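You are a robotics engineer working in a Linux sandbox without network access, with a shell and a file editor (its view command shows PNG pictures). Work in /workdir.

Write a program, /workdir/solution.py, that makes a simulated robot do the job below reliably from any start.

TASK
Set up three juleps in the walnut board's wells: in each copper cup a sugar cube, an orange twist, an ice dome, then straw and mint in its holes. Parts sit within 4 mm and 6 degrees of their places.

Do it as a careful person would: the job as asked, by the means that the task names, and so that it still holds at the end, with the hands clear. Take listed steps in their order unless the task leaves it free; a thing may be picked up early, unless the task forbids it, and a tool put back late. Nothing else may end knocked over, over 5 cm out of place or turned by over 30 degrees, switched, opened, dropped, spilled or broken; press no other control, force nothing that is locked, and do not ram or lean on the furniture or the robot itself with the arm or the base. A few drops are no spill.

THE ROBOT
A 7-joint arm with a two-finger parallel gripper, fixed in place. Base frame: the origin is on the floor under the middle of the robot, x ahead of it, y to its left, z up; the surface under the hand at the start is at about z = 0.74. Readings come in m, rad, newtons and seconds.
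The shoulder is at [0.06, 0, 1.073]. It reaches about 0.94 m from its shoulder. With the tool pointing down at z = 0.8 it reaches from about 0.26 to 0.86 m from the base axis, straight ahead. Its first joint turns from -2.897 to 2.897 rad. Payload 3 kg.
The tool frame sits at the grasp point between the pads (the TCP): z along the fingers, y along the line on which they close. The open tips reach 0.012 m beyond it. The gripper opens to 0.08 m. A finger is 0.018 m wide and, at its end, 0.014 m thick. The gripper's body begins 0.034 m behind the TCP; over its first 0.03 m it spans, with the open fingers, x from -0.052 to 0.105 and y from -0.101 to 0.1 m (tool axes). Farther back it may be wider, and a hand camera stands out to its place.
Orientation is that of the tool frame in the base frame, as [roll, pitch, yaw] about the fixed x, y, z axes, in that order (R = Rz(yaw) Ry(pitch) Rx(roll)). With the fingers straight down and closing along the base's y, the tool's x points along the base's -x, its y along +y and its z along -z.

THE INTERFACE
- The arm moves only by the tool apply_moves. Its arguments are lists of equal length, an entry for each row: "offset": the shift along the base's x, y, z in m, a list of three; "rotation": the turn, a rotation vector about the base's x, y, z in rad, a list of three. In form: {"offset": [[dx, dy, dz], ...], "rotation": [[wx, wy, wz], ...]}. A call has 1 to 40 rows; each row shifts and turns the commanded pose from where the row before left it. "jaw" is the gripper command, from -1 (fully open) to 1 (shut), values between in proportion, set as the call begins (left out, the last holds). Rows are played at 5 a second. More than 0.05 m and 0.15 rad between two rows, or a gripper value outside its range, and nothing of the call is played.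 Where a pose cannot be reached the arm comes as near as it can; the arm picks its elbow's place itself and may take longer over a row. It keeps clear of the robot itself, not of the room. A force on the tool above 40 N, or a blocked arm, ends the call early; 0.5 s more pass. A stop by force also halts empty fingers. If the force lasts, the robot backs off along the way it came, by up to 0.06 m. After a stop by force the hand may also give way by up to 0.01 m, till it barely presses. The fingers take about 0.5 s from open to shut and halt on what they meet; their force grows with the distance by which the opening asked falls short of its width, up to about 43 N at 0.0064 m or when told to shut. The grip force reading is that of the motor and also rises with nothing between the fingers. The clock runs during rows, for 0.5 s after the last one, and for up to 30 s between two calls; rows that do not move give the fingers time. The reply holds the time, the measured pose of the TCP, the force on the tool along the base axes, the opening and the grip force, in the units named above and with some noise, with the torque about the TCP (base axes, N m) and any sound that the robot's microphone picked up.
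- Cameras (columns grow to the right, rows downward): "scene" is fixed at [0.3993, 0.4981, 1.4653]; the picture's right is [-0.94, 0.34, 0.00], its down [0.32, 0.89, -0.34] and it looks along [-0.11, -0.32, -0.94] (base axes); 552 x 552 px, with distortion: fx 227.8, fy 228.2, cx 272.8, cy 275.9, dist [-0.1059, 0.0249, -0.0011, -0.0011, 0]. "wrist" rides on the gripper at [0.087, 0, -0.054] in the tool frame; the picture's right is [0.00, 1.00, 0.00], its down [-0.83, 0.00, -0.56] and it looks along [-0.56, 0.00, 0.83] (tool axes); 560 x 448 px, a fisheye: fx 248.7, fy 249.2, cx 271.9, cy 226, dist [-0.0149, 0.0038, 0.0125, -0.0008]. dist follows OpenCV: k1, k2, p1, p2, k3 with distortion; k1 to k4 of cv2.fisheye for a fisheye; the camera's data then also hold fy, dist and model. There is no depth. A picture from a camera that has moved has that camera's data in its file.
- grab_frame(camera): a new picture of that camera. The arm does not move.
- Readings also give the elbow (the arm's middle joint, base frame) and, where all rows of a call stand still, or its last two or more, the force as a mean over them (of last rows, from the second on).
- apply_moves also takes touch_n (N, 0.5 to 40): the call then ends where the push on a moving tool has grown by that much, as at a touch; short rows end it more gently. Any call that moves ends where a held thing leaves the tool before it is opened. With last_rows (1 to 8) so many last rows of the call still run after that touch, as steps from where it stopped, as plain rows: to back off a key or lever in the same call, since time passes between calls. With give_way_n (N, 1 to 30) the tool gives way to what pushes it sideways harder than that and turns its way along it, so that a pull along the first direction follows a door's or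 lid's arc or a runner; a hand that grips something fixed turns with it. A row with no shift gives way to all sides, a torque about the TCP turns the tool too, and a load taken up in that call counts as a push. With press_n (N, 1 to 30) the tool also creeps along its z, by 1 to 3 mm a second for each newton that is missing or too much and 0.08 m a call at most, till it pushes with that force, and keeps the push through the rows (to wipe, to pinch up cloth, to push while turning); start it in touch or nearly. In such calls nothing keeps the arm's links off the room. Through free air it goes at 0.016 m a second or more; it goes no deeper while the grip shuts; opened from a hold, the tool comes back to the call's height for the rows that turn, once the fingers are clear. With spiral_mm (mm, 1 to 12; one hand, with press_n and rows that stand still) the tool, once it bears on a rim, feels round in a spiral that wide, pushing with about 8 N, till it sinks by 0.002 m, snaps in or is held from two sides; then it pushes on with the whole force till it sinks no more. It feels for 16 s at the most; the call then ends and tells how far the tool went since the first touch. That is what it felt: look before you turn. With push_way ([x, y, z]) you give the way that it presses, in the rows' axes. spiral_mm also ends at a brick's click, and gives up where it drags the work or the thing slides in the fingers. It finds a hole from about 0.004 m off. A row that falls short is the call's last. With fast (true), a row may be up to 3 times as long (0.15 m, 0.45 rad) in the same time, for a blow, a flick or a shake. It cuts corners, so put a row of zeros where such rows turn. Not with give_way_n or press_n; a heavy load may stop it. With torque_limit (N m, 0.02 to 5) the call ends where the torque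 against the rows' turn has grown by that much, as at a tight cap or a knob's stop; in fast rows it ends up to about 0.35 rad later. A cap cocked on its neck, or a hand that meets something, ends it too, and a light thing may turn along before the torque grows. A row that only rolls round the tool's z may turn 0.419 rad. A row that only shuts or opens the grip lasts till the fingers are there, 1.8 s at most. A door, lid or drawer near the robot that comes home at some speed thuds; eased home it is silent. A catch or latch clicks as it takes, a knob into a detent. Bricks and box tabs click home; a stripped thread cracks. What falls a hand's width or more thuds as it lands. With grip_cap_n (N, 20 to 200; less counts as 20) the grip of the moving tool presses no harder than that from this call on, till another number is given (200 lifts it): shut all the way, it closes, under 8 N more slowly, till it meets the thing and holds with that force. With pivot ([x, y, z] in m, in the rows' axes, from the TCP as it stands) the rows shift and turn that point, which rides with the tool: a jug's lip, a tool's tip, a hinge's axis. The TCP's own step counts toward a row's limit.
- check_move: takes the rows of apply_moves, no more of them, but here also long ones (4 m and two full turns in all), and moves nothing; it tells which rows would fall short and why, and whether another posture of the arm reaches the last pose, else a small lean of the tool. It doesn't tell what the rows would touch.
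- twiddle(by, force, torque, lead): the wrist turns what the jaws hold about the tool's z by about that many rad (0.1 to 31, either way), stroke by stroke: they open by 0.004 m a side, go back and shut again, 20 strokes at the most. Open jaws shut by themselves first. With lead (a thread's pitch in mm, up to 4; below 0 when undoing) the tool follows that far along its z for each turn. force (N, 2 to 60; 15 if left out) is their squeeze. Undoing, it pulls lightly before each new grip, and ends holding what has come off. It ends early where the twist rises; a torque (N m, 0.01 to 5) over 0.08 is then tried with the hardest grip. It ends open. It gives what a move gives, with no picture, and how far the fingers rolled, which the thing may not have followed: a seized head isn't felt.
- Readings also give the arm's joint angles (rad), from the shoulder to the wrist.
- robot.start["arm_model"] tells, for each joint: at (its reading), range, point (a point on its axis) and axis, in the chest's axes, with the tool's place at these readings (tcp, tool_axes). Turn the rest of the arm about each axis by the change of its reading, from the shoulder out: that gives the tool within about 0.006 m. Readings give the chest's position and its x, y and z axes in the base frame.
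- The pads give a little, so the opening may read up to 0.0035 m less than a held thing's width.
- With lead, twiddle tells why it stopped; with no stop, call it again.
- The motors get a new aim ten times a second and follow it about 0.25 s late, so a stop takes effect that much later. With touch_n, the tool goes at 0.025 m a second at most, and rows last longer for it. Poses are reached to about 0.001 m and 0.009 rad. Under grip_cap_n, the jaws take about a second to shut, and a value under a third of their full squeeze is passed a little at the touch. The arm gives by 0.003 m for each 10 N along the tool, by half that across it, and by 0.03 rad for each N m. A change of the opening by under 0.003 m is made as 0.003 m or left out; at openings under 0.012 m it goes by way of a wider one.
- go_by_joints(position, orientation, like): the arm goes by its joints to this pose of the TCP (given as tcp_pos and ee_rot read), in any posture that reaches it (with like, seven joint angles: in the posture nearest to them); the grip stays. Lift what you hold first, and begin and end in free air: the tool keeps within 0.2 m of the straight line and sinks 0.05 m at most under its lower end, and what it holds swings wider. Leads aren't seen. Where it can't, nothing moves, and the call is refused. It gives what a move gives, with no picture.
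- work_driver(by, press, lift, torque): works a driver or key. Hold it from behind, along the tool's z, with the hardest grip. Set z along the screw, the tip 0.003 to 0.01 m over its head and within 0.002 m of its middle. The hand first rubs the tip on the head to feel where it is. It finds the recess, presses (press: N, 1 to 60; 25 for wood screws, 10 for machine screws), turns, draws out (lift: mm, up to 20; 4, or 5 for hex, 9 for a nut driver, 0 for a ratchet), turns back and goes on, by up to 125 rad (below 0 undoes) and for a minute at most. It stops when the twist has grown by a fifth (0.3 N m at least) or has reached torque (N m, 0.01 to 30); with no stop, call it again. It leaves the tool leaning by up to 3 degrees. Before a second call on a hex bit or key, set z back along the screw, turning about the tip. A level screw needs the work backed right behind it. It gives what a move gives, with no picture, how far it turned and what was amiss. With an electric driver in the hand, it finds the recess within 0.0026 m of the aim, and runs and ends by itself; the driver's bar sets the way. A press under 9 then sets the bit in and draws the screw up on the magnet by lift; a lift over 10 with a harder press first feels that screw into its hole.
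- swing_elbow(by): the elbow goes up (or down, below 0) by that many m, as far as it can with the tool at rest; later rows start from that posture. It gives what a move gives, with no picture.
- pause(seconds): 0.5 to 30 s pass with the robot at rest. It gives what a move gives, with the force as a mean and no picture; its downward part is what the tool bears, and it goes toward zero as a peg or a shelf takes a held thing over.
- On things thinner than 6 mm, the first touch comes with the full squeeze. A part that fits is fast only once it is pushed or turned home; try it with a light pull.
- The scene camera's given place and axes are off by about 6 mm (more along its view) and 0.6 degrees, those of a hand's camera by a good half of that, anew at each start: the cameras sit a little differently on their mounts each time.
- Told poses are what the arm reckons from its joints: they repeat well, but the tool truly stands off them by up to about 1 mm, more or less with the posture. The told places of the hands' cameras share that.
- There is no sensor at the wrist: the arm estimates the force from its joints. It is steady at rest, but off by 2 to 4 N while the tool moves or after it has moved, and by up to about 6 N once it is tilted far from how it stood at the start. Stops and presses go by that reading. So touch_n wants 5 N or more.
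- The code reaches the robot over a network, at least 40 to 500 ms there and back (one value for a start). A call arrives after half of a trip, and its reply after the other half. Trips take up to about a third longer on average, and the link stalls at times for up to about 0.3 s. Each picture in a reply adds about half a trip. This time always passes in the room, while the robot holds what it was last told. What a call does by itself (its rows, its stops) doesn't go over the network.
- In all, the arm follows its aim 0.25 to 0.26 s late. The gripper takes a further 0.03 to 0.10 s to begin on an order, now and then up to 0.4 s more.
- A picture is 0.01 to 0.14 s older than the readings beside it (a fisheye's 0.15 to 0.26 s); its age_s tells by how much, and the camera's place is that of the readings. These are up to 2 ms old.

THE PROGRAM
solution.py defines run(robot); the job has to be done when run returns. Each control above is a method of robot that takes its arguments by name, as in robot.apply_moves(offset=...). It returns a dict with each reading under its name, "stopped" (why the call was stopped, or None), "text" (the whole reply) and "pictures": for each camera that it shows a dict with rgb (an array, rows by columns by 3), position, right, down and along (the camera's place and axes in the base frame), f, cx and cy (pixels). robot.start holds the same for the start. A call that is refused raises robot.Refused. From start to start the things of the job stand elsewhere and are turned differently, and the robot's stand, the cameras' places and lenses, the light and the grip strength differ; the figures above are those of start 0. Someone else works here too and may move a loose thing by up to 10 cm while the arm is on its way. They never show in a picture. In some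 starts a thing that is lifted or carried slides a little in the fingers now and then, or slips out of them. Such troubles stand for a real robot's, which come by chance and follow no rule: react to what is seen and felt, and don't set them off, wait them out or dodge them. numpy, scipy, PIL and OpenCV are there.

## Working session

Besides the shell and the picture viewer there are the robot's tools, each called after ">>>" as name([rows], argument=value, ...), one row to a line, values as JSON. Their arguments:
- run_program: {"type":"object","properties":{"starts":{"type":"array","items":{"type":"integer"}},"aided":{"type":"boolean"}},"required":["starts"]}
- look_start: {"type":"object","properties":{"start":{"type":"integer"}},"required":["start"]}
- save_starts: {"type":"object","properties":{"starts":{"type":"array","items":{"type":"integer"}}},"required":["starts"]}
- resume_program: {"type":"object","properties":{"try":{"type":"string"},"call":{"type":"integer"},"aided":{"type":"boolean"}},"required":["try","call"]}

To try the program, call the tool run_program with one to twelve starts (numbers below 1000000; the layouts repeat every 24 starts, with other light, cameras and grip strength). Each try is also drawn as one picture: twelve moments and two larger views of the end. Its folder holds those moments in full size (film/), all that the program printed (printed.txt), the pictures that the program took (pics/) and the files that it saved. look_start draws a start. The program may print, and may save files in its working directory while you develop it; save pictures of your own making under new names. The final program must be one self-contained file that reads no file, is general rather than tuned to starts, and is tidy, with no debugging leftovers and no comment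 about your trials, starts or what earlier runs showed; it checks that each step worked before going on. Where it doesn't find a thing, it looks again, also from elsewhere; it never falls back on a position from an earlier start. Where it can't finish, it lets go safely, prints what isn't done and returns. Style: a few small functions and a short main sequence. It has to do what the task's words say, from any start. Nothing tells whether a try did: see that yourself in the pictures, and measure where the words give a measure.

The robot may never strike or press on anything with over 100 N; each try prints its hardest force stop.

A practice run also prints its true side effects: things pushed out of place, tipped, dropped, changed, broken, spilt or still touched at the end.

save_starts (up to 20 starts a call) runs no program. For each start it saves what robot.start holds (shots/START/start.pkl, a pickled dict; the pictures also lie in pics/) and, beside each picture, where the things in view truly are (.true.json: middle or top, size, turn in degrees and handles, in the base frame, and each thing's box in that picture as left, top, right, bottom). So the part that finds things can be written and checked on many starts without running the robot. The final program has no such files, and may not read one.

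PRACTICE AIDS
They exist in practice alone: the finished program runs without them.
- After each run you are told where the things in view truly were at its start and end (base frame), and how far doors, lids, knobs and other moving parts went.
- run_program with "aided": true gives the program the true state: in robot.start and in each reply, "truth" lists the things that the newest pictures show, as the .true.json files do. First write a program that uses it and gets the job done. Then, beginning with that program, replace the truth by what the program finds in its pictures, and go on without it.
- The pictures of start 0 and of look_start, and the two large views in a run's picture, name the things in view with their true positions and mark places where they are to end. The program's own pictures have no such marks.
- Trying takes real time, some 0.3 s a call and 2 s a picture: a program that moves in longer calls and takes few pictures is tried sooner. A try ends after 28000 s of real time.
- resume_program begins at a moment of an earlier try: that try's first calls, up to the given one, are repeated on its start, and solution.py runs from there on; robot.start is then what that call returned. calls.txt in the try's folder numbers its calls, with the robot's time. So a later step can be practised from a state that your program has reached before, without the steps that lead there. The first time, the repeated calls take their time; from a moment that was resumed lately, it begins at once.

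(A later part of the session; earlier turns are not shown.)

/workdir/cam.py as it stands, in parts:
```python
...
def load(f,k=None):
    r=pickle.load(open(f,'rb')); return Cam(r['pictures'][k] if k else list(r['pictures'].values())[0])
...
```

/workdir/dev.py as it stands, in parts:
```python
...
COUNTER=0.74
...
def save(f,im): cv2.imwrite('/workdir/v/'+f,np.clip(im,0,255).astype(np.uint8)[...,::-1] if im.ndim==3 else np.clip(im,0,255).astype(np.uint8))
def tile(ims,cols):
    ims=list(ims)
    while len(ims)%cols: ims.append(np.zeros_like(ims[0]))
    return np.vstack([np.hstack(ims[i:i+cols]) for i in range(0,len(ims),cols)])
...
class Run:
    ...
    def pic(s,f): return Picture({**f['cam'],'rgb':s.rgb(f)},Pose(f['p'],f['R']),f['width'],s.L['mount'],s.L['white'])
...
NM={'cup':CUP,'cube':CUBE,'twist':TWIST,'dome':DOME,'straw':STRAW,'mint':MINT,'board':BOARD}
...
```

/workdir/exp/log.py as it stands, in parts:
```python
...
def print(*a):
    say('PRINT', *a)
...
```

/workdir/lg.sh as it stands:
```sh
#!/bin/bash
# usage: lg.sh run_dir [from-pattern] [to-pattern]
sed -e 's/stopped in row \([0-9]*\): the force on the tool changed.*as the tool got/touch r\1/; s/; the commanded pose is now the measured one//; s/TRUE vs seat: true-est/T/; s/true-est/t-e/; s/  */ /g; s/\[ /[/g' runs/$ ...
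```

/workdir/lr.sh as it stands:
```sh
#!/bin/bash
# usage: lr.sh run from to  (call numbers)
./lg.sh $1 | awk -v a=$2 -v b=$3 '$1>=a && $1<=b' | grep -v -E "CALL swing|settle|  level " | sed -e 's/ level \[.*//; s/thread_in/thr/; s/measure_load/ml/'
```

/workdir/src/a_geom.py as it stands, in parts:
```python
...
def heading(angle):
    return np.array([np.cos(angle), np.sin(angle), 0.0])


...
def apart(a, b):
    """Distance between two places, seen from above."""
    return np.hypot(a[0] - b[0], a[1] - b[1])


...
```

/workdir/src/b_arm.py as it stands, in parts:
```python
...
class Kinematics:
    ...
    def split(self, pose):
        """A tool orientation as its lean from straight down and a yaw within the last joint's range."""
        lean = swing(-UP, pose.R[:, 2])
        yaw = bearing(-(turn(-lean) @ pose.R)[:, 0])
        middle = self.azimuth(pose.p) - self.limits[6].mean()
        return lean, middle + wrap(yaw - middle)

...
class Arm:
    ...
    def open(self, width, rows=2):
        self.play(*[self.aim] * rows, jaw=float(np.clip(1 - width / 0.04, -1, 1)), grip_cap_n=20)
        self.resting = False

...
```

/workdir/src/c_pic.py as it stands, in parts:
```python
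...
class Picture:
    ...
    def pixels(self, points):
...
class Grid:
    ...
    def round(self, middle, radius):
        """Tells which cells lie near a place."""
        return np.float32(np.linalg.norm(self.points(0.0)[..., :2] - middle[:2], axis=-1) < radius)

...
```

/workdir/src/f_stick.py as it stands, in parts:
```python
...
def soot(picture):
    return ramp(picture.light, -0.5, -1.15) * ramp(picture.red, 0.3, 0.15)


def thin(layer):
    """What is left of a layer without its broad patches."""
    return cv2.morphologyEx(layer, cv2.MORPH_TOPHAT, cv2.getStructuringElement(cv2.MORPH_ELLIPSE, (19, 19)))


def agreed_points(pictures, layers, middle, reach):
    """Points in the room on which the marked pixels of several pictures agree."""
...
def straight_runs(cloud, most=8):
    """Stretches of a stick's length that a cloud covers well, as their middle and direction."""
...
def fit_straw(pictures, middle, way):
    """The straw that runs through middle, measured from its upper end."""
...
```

```bash
cd /workdir; ./lr.sh 047_start142 76 250 | cut -c1-170; echo; ./lr.sh 047_start132 150 330 | cut -c1-150 | head -50
```

```text
78  survey mount [0.1 3.8 -5.9 0.4 -1.1 0.1] [('cup', 3), ('cube', 3), ('twist', 3), ('dome', 3), ('straw', 3), ('mint', 3)] board 80
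78  FIT copper cup 2
78  plan [739.7 335.3 787. ] 0.0 tilt 0.00
78  plan [621.5 285.1 787.3] 0.0 tilt 0.00
78  plan [442. 284.1 787.5] 0.0 tilt 0.00
85  close t-e [-0.7 0.3 -1.1] yaw -4 tilt 0
96  held fetch off [0.4 -0.1 0.5] tilt 0/0 yaw -4 w 58.1 f 16.8
100  held set_cup/ml off [0.5 -0.3 -0. ] tilt 1/0 yaw -3 w 58.1 f 16.8
100  fit_cup q 1.00 moved [0.3 0.8 0. ] t-e [-0.4 -0.6 0. ] yaw -3 tilt 1
104  held set_cup off [0.2 -0.5 0.3] tilt 0/0 yaw -3 w 58.1 f 16.9
104  gap q 1.00 cup [0.7 0. ] well [0.5 0.3]
108  held set_cup/feel_in off [0.7 -0. -0.2] tilt 0/0 yaw -3 w 58.1 f 17.5
117  inspect copper cup 2 T [0.1 -0.3 -0.5] yaw -3 tilt 0 | seen foot [-0. 0.7 0.2] mid [-0. 0.7 0.2] yaw -5.3 tilt 0.0 q 0.94
117  FIT copper cup 1
117  plan [621.5 285.1 787.3] 0.0 tilt 0.00
117  plan [442. 284.1 787.5] 0.0 tilt 0.00
124  close t-e [-0.8 -1.2 -0.1] yaw 6 tilt 0
135  held fetch off [1.1 -1.2 -0.3] tilt 1/0 yaw 6 w 58.7 f 17.2
136  STOP set_cup/ml stopped in row 6: the held thing left the tool [0.1, 1.7, -1.8] [0.5749, 0.2826, 0.9356]
136  PRINT a copper cup slipped from the fingers
145  about [array([441.9, 283.9, 788.4])]
145  plan [441.9 283.9 788.4] 0.0 tilt 0.00
152  close t-e [-0.6 -0.9 -1.4] yaw -2 tilt 0
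163  held fetch off [-0.3 -0.6 1.1] tilt 0/0 yaw -2 w 57.6 f 17.4
165  held set_cup/ml off [-0.2 -0.5 1.1] tilt 0/0 yaw -1 w 57.6 f 16.9
165  fit_cup q 1.00 moved [-0.1 0. 0. ] t-e [0.1 -0.6 -1.1] yaw -1 tilt 0
169  held set_cup off [0.2 -0.2 0.5] tilt 0/0 yaw -2 w 57.6 f 17.0
169  gap q 0.97 cup [0.5 0.1] well [0.4 -0.1]
173  STOP set_cup/feel_in touch r1 [0.4, -0.3, -0.7] [0.4428, 0.1305, 0.8366]
175  held set_cup/feel_in off [-0.2 -0.5 -0.2] tilt 0/0 yaw -1 w 57.6 f 17.2
184  inspect copper cup 1 T [-0.1 -1.1 -0.5] yaw -1 tilt 0 | seen foot [-0.2 -0.4 0.4] mid [-0.2 -0.4 0.4] yaw -5.3 tilt 0.0 q 0.94
184  FIT copper cup 0
246  PRINT no copper cup can be found
246  PRINT not done: the copper cup of julep 1
246  FIT sugar cube 2
246  plan [670.8 -136.9 750.9] 4.4 tilt 0.00
246  plan [623.9 -135.7 750.9] 3.0 tilt 0.00
246  plan [577. -134.3 750.9] 2.6 tilt 0.00

156  inspect copper cup 1 T [-0. 0.5 -0.5] yaw 3 tilt 0 | seen foot [-0.1 0.3 -1. ] mid [-0.1 0.3 -1. ] yaw 2.8 tilt 0.0 q 0.88
156  FIT copper cup 0
156  plan [345.7 784.9 786.1] 0.5 tilt 0.20
164  close t-e [0.1 -1. -0.6] yaw 7 tilt 0
177  held fetch off [0.5 0. -0. ] tilt 0/0 yaw 7 w 59.0 f 18.3
179  held set_cup/ml off [0.5 0.1 0.2] tilt 0/0 yaw 7 w 59.0 f 18.6
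179  fit_cup q 0.96 moved [0.4 0.1 -0.1] t-e [-0.2 0.2 -0.3] yaw 7 tilt 0
183  held set_cup off [0.2 0.3 0.3] tilt 0/0 yaw 6 w 59.0 f 18.3
183  gap q 0.61 cup [-0.3 0.4] well [0. 0.]
187  STOP set_cup/feel_in touch r1 [0.0, -0.4, 0.2] [0.3095, 0.5258, 0.846]
189  held set_cup/feel_in off [0.7 -0.7 -1.1] tilt 1/0 yaw 6 w 58.7 f 17.8
190  CAUGHT
193  held set_cup off [0.4 -0.4 -2. ] tilt 1/0 yaw 6 w 58.7 f 17.3
193  gap q 0.76 cup [-0.2 -2.3] well [0.1 0.2]
196  STOP set_cup/feel_in touch r1 [0.2, -0.5, 2.4] [0.3094, 0.5261, 0.8452]
198  held set_cup/feel_in off [0.9 -0.1 -1.9] tilt 1/0 yaw 6 w 58.7 f 17.7
199  CAUGHT
202  held set_cup off [1.5 -0.2 -1.4] tilt 1/0 yaw 6 w 58.7 f 17.4
202  gap q 0.67 cup [1. -0.9] well [-0.1 0.3]
205  STOP set_cup/feel_in touch r1 [0.7, 0.3, 0.1] [0.3093, 0.5259, 0.8448]
207  held set_cup/feel_in off [-0.2 0.8 -2.6] tilt 2/0 yaw 4 w 58.0 f 15.8
208  CAUGHT
211  held set_cup off [0.3 1. -2.3] tilt 2/0 yaw 4 w 58.0 f 15.8
211  gap q 0.77 cup [-0.7 1.1] well [-0.2 -0. ]
217  STOP set_cup/feel_in touch r1 [1.2, -0.4, 0.8] [0.3106, 0.5255, 0.8422]
219  held set_cup/feel_in off [0.1 1.1 -4.6] tilt 3/0 yaw 1 w 57.2 f 19.9
220  CAUGHT
223  held set_cup off [1.1 1.1 -1.5] tilt 3/0 yaw 0 w 57.2 f 19.5
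223  gap q 0.72 cup [0.9 2.4] well [0.2 -0.2]
226  STOP set_cup/feel_in touch r1 [-0.1, -1.2, 1.2] [0.3097, 0.5264, 0.8417]
228  held set_cup/feel_in off [0.3 -0.1 -1.1] tilt 2/0 yaw 0 w 57.2 f 19.8
229  CAUGHT
232  held set_cup off [0.8 0.3 -0.6] tilt 2/1 yaw 1 w 57.2 f 19.8
232  gap q 0.70 cup [0.7 -0.6] well [-0. 0.1]
235  STOP set_cup/feel_in touch r1 [0.3, -1.1, 2.9] [0.3092, 0.5258, 0.8413]
237  held set_cup/feel_in off [0.3 0.7 -0.9] tilt 2/0 yaw 1 w 57.2 f 19.4
238  CAUGHT
241  held set_cup off [0.3 0.7 -0.7] tilt 2/0 yaw 1 w 57.2 f 19.5
241  gap q 0.74 cup [0.7 -1. ] well [0.3 -0.3]
247  STOP set_cup/feel_in touch r1 [0.4, -0.6, 1.8] [0.3084, 0.5249, 0.8409]
249  held set_cup/feel_in off [0.5 0.7 -1.2] tilt 2/0 yaw 1 w 56.9 f 19.0
250  CAUGHT
253  held set_cup off [0.5 0.2 -1.4] tilt 2/0 yaw 1 w 56.9 f 19.3
253  gap q 0.75 cup [0.1 0.9] well [-0.3 0.1]
258  STOP set_cup/feel_in touch r1 [0.6, -0.4, -0.4] [0.3092, 0.5242, 0.8408]
260  held set_cup/feel_in off [0.7 -0.5 -1.5] tilt 2/0 yaw 1 w 56.9 f 19.1
261  CAUGHT
264  held set_cup off [-0.4 -0.7 -1.8] tilt 2/0 yaw 1 w 56.9 f 19.4
264  gap q 0.77 cup [-0.4 -2.5] well [0.2 -0.1]
266  STOP set_cup/feel_in touch r1 [0.0, 0.2, 2.7] [0.3081, 0.526, 0.8401]
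```

```bash
cd /workdir; cat > t72.py <<'E'
from dev import *
tot=0
for d in sorted(glob.glob('runs/0[34]*/log.pkl')):
    try: L=pickle.load(open(d,'rb'))
    except Exception: continue
    F=L['frames']; C=L['calls']
    if len(C)<300: continue
    tot+=1
    for i,c in enumerate(C):
        if c.get('stopped') and 'left the tool' in c['stopped'] and 'grip' not in c.get('tag',''):
            prev=[f for f in F if f['call']<=i][-1]; kind=prev['load'] or (prev.get('step') or ['?'])[0]
            g=max(j for j in range(i) if C[j].get('tag','').endswith('grip') or j==0)
            nxt=[f for f in F if f['call']>i][:3]; nm=[k for k in NM if k in kind][0]
            T={tuple(t['centre']):t for f in nxt for t in f['truth'] if nm in t['name'] and 'block' not in t['name']}
            t=min(T.values(),key=lambda t:apart(t['centre'],c['tcp_pos']),default=None)
            print(d.split('/')[1],i,kind,c.get('tag'),'z %.0f'%((c['tcp_pos'][2]-COUNTER)*1e3),'after %.1fs %.0fmm'%(c['time_s']-C[g]['time_s'],1e3*np.linalg.norm(np.array(c['tcp_pos'])-C[g]['tcp_pos'])) if C[g].get('tcp_pos') is not None else '','->',t and ('%.0fmm z%.0f tilt %d'%(apart(t['centre'],c['tcp_pos'])*1e3,(t['centre'][2]-COUNTER)*1e3,t['tilt'])))
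print(tot)
E
python3 t72.py
```

```text
039_start73 179 copper cup set_in z 135 after 7.8s 41mm -> 1mm z59 tilt 0
039_start81 133 copper cup fetch z 135 after 3.6s 50mm -> 60mm z28 tilt 87
039_start81 166 copper cup fetch z 132 after 3.4s 50mm -> 52mm z28 tilt 87
043_start107 117 copper cup recover/put_back/set_down z 124 after 27.9s 133mm -> 123mm z47 tilt 0
043_start107 477 copper cup set_in/measure_load z 119 after 5.7s 114mm -> 27mm z47 tilt 0
043_start109 1141 ice dome set_in z 182 after 6.9s 122mm -> 260mm z97 tilt 0
043_start111 1346 mint stalk lay_out/set_down z 155 after 10.2s 545mm -> 388mm z141 tilt 6
047_start128 222 copper cup fetch/take z 115 after 2.9s 30mm -> 1mm z47 tilt 0
047_start142 135 copper cup set_cup/measure_load z 196 after 6.0s 121mm -> 76mm z27 tilt 87
25
```

```bash
cd /workdir; cat > calls.py <<'E'
from dev import *
r=Run(sys.argv[1]); C=r.L['calls']
for i in range(int(sys.argv[2]),int(sys.argv[3])):
    c=C[i]
    if c['name']=='grab_frame': print(i,'frame'); continue
    print(i,c['name'][:5],c['tag'][-22:],(np.array(c['tcp_pos'])*1e3).round(1),np.round(c['ee_rot'],2),'F',np.round(c['contact_force'],0),'w %.1f f %.0f'%(c['grip_width']*1e3,c['finger_force']),(c['stopped'] or '')[:40],'q3 %.2f'%c['joint angles'][3])
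E
python3 calls.py 047_start137 1766 1782; python3 calls.py 047_start137 1824 1835; python3 calls.py 047_start137 1875 1882;  python3 calls.py 047_start128 868 893 | cut -c1-150
```

```text
1766 apply lay_out/fetch [685.8 230.8 882.7] [ 3.14 -0.15  0.02] F [2. 0. 0.] w 38.9 f 0  q3 1.87
1767 apply lay_out/fetch [794.2 180.4 806.2] [2.94 0.2  3.14] F [-2.  1.  1.] w 38.9 f 0  q3 1.44
1768 swing lay_out/fetch [794.3 180.2 806.4] [2.94 0.2  3.14] F [0. 1. 3.] w 38.9 f 0  q3 1.45
1769 apply lay_out/fetch [794.2 180.3 806.2] [2.94 0.2  3.14] F [0. 1. 3.] w 38.9 f 0  q3 1.45
1770 apply lay_out/fetch/frame [794.2 180.3 806.3] [2.94 0.2  3.14] F [0. 1. 3.] w 38.9 f 0  q3 1.45
1771 frame
1772 apply lay_out/fetch/take [802.  188.1 767.6] [2.94 0.2  3.14] F [0. 1. 1.] w 38.9 f 0  q3 1.36
1773 apply ay_out/fetch/take/grip [802.3 188.5 770.2] [2.94 0.21 3.14] F [-1.  2.  6.] w 23.1 f 8  q3 1.37
1774 apply ay_out/fetch/take/grip [802.2 188.4 770.2] [2.94 0.21 3.14] F [-1.  2.  6.] w 23.0 f 9  q3 1.37
1775 apply ay_out/fetch/take/grip [802.3 188.5 770.2] [ 2.95  0.2  -3.14] F [-2.  1.  8.] w 23.1 f 9  q3 1.36
1776 apply ay_out/fetch/take/grip [801.9 188.5 769.9] [2.94 0.2  3.14] F [-4. -1. 15.] w 23.1 f 9  q3 1.36
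1777 apply lay_out/fetch/take [802.2 188.2 773.5] [2.94 0.2  3.14] F [-0.  0.  0.] w 38.9 f 0  q3 1.37
1778 apply lay_out/fetch/take [791.3 182.2 797.6] [ 2.94  0.19 -3.14] F [-0.  0. -1.] w 38.9 f 0  q3 1.45
1779 apply lay_out/fetch/take [793.9 180.9 806.8] [ 2.94  0.19 -3.14] F [-2.  1. -1.] w 38.9 f 0  q3 1.45
1780 apply out/fetch/look_closely [793.9 180.8 806.5] [ 2.94  0.19 -3.14] F [-2.  1. -1.] w 49.9 f 0  q3 1.45
1781 apply out/fetch/look_closely [776.9 173.  883. ] [-3.14 -0.15 -0.  ] F [-0.  0.  1.] w 49.9 f 0  q3 1.53
1824 swing lay_out/fetch [ 692.9 -172.2  797. ] [-3.14  0.05 -0.26] F [-1.  1.  0.] w 38.7 f 0  q3 1.72
1825 apply lay_out/fetch [ 692.8 -172.4  796.9] [-3.14  0.05 -0.26] F [-1.  1.  0.] w 38.7 f 0  q3 1.72
1826 apply lay_out/fetch/frame [ 692.8 -172.4  796.9] [-3.14  0.05 -0.26] F [-1.  1.  0.] w 38.7 f 0  q3 1.72
1827 frame
1828 apply lay_out/fetch/take [ 691.1 -172.4  760.3] [-3.14  0.05 -0.26] F [-1.  1.  2.] w 38.7 f 0 stopped in row 1: the force on the tool  q3 1.70
1829 apply lay_out/fetch/take [ 691.1 -172.2  761.4] [-3.14  0.05 -0.26] F [-0.  1.  1.] w 38.7 f 0  q3 1.71
1830 apply ay_out/fetch/take/grip [ 691.1 -172.3  761.3] [-3.14  0.05 -0.27] F [-1.  1.  1.] w 26.7 f 0  q3 1.71
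1831 apply ay_out/fetch/take/grip [ 691.1 -172.3  761.3] [-3.14  0.05 -0.27] F [-1.  1.  1.] w 26.7 f 0  q3 1.71
1832 apply lay_out/fetch/take [ 691.1 -172.3  761.3] [-3.14  0.05 -0.27] F [-1.  1.  1.] w 38.7 f 0  q3 1.71
1833 apply lay_out/fetch/take [ 693.3 -170.4  795.8] [-3.14  0.05 -0.27] F [-0.  0. -0.] w 38.7 f 0  q3 1.72
1834 apply out/fetch/look_closely [ 693.5 -170.4  796.2] [-3.14  0.04 -0.26] F [-1.  0.  1.] w 49.7 f 0  q3 1.72
1875 frame
1876 apply lay_out/fetch/take [798.7 195.  754.8] [-3.14  0.12 -2.88] F [0. 1. 1.] w 39.5 f 0  q3 1.27
1877 apply ay_out/fetch/take/grip [798.2 195.5 755.2] [-3.14  0.12 -2.88] F [1. 0. 1.] w 21.5 f 0  q3 1.27
1878 apply ay_out/fetch/take/grip [798.2 195.5 755.2] [-3.14  0.12 -2.88] F [1. 0. 1.] w 21.5 f 0  q3 1.27
1879 apply lay_out/fetch/take [798.2 195.5 755.2] [-3.14  0.12 -2.88] F [1. 0. 1.] w 38.5 f 0  q3 1.27
1880 apply lay_out/fetch/take [793.8 193.6 795.5] [-3.14  0.13 -2.88] F [-1.  2. -0.] w 38.5 f 0  q3 1.35
1881 apply out/fetch/look_closely [793.9 193.6 794.7] [-3.14  0.12 -2.88] F [-0.  1.  0.] w 49.5 f 0  q3 1.35
868 frame
869 apply fetch/look_closely [443.6  94.5 840.1] [-3.14 -0.15 -1.76] F [-1.  1.  1.] w 50.5 f 0  q3 2.69
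870 apply fetch/look_closely [ 611.8 -148.1  843.8] [-3.14 -0.15 -1.5 ] F [-1.  2.  0.] w 50.5 f 0  q3 2.17
871 apply fetch/look_closely [ 612.  -145.8  844.9] [-3.14 -0.15 -1.5 ] F [-1.  1.  0.] w 50.5 f 0  q3 2.17
872 apply tch/look_closely/frame [ 612.  -145.9  844.9] [-3.14 -0.15 -1.5 ] F [-1.  1.  0.] w 50.5 f 0  q3 2.17
873 frame
874 apply fetch/look_closely [ 706.9 -139.1  860.9] [-3.14 -0.15 -1.5 ] F [-0.  1.  1.] w 50.5 f 0  q3 1.80
875 frame
876 apply fetch/look_closely [654.  -70.8 844.4] [-3.14 -0.15 -1.5 ] F [-1.  1.  1.] w 50.5 f 0  q3 2.05
877 frame
878 apply fetch [654.1 -70.8 844.5] [-3.14 -0.15 -1.5 ] F [-0.  1.  1.] w 22.5 f 0  q3 2.05
879 apply fetch [ 662.  -177.2  798.4] [ 3.14  0.2  -1.46] F [-0.  0.  1.] w 22.5 f 0  q3 1.83
880 swing fetch [ 661.9 -177.2  798.3] [ 3.14  0.2  -1.46] F [-0.  0.  1.] w 22.5 f 0  q3 1.83
881 apply fetch [ 661.9 -177.2  798.4] [ 3.14  0.2  -1.46] F [-0.  0.  1.] w 22.5 f 0  q3 1.83
882 apply fetch/frame [ 661.9 -177.2  798.4] [ 3.14  0.2  -1.46] F [-0.  0.  2.] w 22.5 f 0  q3 1.83
883 frame
884 apply fetch/take [ 661.  -170.   761.4] [ 3.14  0.2  -1.46] F [-2.  0.  5.] w 22.1 f 0  q3 1.82
885 apply fetch/take/grip [ 661.6 -169.6  761.5] [-3.14  0.2  -1.46] F [1. 1. 5.] w 14.4 f 15  q3 1.82
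886 apply fetch/take/grip [ 661.6 -169.7  761.5] [-3.14  0.2  -1.46] F [1. 1. 5.] w 14.4 f 15  q3 1.82
887 apply fetch/take/grip [ 661.6 -169.7  761.6] [-3.14  0.2  -1.46] F [-1.  2.  9.] w 14.3 f 15  q3 1.82
888 apply fetch/take/grip [ 661.6 -169.7  761.4] [-3.14  0.2  -1.46] F [ 1.  2. 14.] w 14.4 f 15  q3 1.82
889 apply fetch/take [ 661.6 -169.8  761.6] [-3.14  0.2  -1.46] F [0. 2. 1.] w 23.4 f 0  q3 1.82
890 apply fetch/take [ 659.2 -176.2  790.6] [ 3.13  0.21 -1.47] F [1. 1. 0.] w 23.2 f 0  q3 1.82
891 apply fetch/take [ 661.8 -178.1  798.6] [ 3.14  0.2  -1.47] F [2. 1. 1.] w 23.2 f 0  q3 1.83
892 apply fetch/look_closely [ 661.9 -178.1  798.7] [ 3.14  0.2  -1.47] F [2. 1. 2.] w 50.3 f 0  q3 1.83
```

```bash
cd /workdir; cat > t73.py <<'E'
from dev import *
for n,a,b in (('047_start121',1495,1545),('047_start128',1257,1305),('047_start128',1450,1520),('047_start143',1440,1490)):
    r=Run(n); print(n); last=None
    F=[f for f in r.F if a<=f['call']<=b]; at=[f for f in F if f['tag']=='lay_out'][0]['p'] if any(f['tag']=='lay_out' for f in F) else F[0]['p']
    for f in F:
        t=min((t for t in f['truth'] if 'mint' in t['name']),key=lambda t:apart(t['centre'],at),default=None)
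        k=t and (tuple(t['centre']),t['yaw'],t['tilt'])
        if k!=last: print('  ',f['call'],'%.0fs'%r.L['calls'][f['call']-2]['time_s'],f['tag'],k)
        last=k
E
python3 t73.py; ./lr.sh 047_start128 1257 1305; ./lr.sh 047_start128 1490 1530
```

```text
047_start121
   1500 1984s lay_out/fetch/look_closely ((0.402, 0.465, 0.881), 86.0, 5)
   1522 2017s lay_out ((0.458, 0.148, 0.749), 152.0, 83)
047_start128
   1257 1534s  ((0.431, -0.156, 0.749), -161.0, 83)
   1272 1564s lay_out/fetch/take/grip ((0.436, -0.157, 0.749), -160.0, 83)
   1275 1566s lay_out/fetch ((0.436, -0.157, 0.799), -160.0, 83)
   1282 1578s lay_out ((0.423, -0.325, 0.749), -178.0, 83)
047_start128
   1450 1825s lay_out/fetch/look_closely ((0.502, -0.001, 0.881), 109.0, 3)
   1475 1865s lay_out ((0.418, -0.328, 0.749), 161.0, 83)
   1511 1917s fetch/take/grip ((0.419, -0.328, 0.75), 160.0, 83)
   1517 1923s recover/look_about ((0.42, -0.328, 0.749), 161.0, 83)
047_start143
   1440 2112s stand_up/take/grip ((0.391, -0.225, 0.749), 148.0, 83)
1257  PRINT no straw can be found
1257  PRINT not done: the straw of julep 1
1257  FIT mint stalk 2
1257  plan [767.8 -35.5 749. ] 3.6 tilt 1.10
1257  plan [768.1 193.6 749.6] inf
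1257  plan [431.3 -154. 748.2] 3.9 tilt 1.30
1257  choose [767.8 -35.5 749. ] 0.6 [0. 0. 1.]
1257  choose [768.1 193.6 749.6] 0.8 [-0. 0. 1.]
1257  choose [431.3 -154. 748.2] 0.1 [-0. -0. 1.]
1264  close t-e [-0.8 -0.9 -0.3] yaw 0 tilt 83
1275  held lay_out/fetch off [1. -4.7 0.1] tilt 83/83 yaw 1 w 27.1 f 12.4 level
1286  laid out
1286  plan [423.7 -324.3 749.6] inf
1286  plan [426. -312.6 809.7] inf
1286  plan [425.8 -288.7 826.4] inf
1286  choose [423.7 -324.3 749.6] 6.9 [6. 0. 14.]
1286  choose [426. -312.6 809.7] inf None
1286  choose [425.8 -288.7 826.4] 1.2 [-6. 0. 1.]
1300  about [array([423.3, -323.2, 749.3])]
1300  PRINT a mint stalk isn't where it was
1300  plan [423.3 -323.2 749.3] 0.8 tilt 0.75
1493  about [array([419.6, -326.5, 749.4])]
1493  PRINT a mint stalk isn't where it was
1493  plan [419.6 -326.5 749.4] 1.1 tilt 0.75
1500  close t-e [-1.4 -1. -0.6] yaw -6 tilt 83
1512  PRINT a mint stalk slipped from the fingers
1521  about [array([420.5, -326.3, 748.9])]
1521  plan [420.5 -326.3 748.9] 1.1 tilt 0.75
1528  close t-e [-0.2 -1.1 -0.6] yaw -5 tilt 83
```

```bash
cd /workdir; python3 calls.py 047_start128 1506 1514 | cut -c1-150; python3 calls.py 047_start128 1268 1275 | cut -c1-150; python3 - <<'E'
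from dev import *
import collections
W=collections.defaultdict(list)
for d in sorted(glob.glob('runs/047_*')):
    r=Run(os.path.basename(d))
    for f in r.F:
        if f['load']=='mint stalk' and f['tag'] in('fetch','lay_out/fetch','stand_up'):
            c=r.L['calls'][f['call']-2]; W[d[-3:],f['tag']].append('%.1f/%.0f'%(c['grip_width']*1e3,c['finger_force']))
for k,v in W.items(): print(k,*v[:9])
E
grep -n "survey" runs/047_start128/log.txt | head -3
```

```text
1506 apply fetch/take [ 417.8 -277.8  757.9] [-3.14 -0.7  -1.55] F [-2.  2.  1.] w 39.0 f 0  q3 2.42
1507 apply fetch/take/grip [ 417.8 -277.7  757.9] [-3.14 -0.7  -1.55] F [-2.  2.  1.] w 29.3 f 18  q3 2.42
1508 apply fetch/take/grip [ 417.8 -277.7  758. ] [-3.14 -0.7  -1.55] F [-2.  2.  1.] w 29.3 f 18  q3 2.42
1509 apply fetch/take/grip/frame [ 417.8 -277.7  758. ] [-3.14 -0.7  -1.55] F [-1.  2.  1.] w 29.1 f 18  q3 2.42
1510 frame
1511 apply fetch/take [ 418.2 -277.9  808.4] [-3.14 -0.7  -1.55] F [-1.  3.  1.] w 30.7 f 0  q3 2.51
1512 apply recover [ 418.  -277.7  808.5] [-3.14 -0.7  -1.55] F [-1.  3.  1.] w 39.1 f 0  q3 2.51
1513 apply recover [ 417.1 -252.4  839.2] [-3.14 -0.7  -1.55] F [-3.  0. -0.] w 39.1 f 0  q3 2.60
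1268 apply ay_out/fetch/take/grip [ 416.3 -109.8  757.4] [-3.14  0.12 -1.83] F [ 1. -0. -0.] w 27.1 f 13  q3 2.75
1269 apply ay_out/fetch/take/grip [ 416.4 -109.8  757.4] [-3.14  0.12 -1.83] F [ 1. -0. -1.] w 27.1 f 13  q3 2.75
1270 apply /fetch/take/grip/frame [ 416.4 -109.8  757.4] [-3.14  0.12 -1.83] F [ 1.  0. -0.] w 27.1 f 12  q3 2.75
1271 frame
1272 apply lay_out/fetch/take [ 416.4 -109.5  807.5] [-3.14  0.12 -1.83] F [ 1.  1. -1.] w 27.1 f 13  q3 2.79
1273 apply lay_out/fetch/frame [ 416.6 -109.6  807.4] [-3.14  0.12 -1.83] F [ 0.  1. -1.] w 27.1 f 12  q3 2.79
1274 frame
('121', 'fetch') 29.4/19 29.8/18
('121', 'stand_up') 28.8/15 29.0/16 28.8/15 29.0/12 29.0/12 29.3/19 29.4/18 28.8/12 29.4/17
('121', 'lay_out/fetch') 26.6/13
('128', 'lay_out/fetch') 27.1/12 26.8/17 26.8/14
('128', 'fetch') 29.5/20 29.1/15 29.8/16
('128', 'stand_up') 29.5/18 29.1/15 29.0/14 28.6/15 28.8/12 28.6/13 29.0/12 28.6/13 29.0/12
('132', 'fetch') 30.2/13 29.9/14 29.9/13
('132', 'lay_out/fetch') 25.9/14 26.6/15
('132', 'stand_up') 29.5/12 29.9/16 29.5/11 29.5/12 29.5/12 29.2/12 29.2/12 29.2/11 29.2/12
('137', 'fetch') 29.6/18
('137', 'stand_up') 29.6/18 28.9/14 28.7/15 29.5/18 29.5/18 29.5/18 29.5/19 29.5/18 28.7/16
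('142', 'lay_out/fetch') 28.6/18
('142', 'fetch') 29.3/17 28.2/18
('142', 'stand_up') 28.4/19 28.4/17 28.6/17 28.6/17 27.9/19 27.5/13 27.7/13 27.5/14 27.5/14
('143', 'lay_out/fetch') 27.2/13 25.6/12 27.2/12
('143', 'fetch') 30.0/13 30.0/12 30.0/12
('143', 'stand_up') 29.6/14 29.6/12 29.6/13 29.6/13 29.6/12 29.6/12 29.6/13 30.0/14 29.2/10
1:  76   90.6 survey mount [-0.4 -2.4  2.6  2.7 -0.9  5.3] [('cup', 3), ('cube', 3), ('twist', 3), ('dome', 3), ('straw', 2), ('mint', 3)] board 76
```

```bash
cd /workdir; cat > t74.py <<'E'
from dev import *
r=Run('047_start128'); P=[r.pic(f) for f in r.F if f['tag']=='survey'][-31:]; o,n=r.L['middle'],r.L['far']; mid=o-0.1*heading(n)-0.03*heading(n+np.pi/2)
t=np.array([0.786,-0.206,0.808]); print(apart(t,mid))
cloud=agreed_points(P,[thin(soot(p)) for p in P],mid,0.45); print(len(cloud),(np.hypot(*(cloud-t)[:,:2].T)<0.006).sum())
for m,w in straight_runs(cloud): f=fit_straw(P,m,w); print(m,w,f.foot,f.quality)
best=sorted(P,key=lambda p:np.linalg.norm(p.place-t))[:6]; ims=[]
for p in best:
    x,y=np.int32(p.pixels(t)); c=lambda im:cv2.resize(cv2.getRectSubPix(np.float32(im),(130,130),(float(x),float(y))),(260,260))
    ims.append(np.vstack([c(p.rgb),np.dstack([c(thin(soot(p))*255)]*3)]))
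save('a.png',tile(ims,6))
E
python3 t74.py
```

```text
0.33838880031366775
15095 264
[ 0.63 -0.1   0.75] [ 0.99 -0.05  0.09] [ 0.56 -0.1   0.74] 0.0
[ 0.85 -0.04  0.78] [ 0.13 -0.96  0.24] [0.84 0.09 0.75] 0.0
[ 0.62 -0.19  0.74] [ 1.   -0.04 -0.04] [ 0.67 -0.19  0.74] 0.0
[ 0.34 -0.01  0.76] [ 0.98 -0.19  0.01] [0.28 0.   0.76] 0.0
[ 0.78 -0.15  0.82] [-0.02  0.02 -1.  ] [ 0.78 -0.16  0.75] 0.9006062155994646
[ 0.77 -0.11  0.82] [-0.03  0.    1.  ] [ 0.77 -0.11  0.75] 0.9255157642635985
[ 0.79 -0.2   0.82] [ 0. -0.  1.] [ 0.79 -0.2   0.75] 0.9867912349779301
[ 0.54 -0.13  0.75] [0.06 1.   0.  ] [ 0.54 -0.22  0.74] 0.0
```

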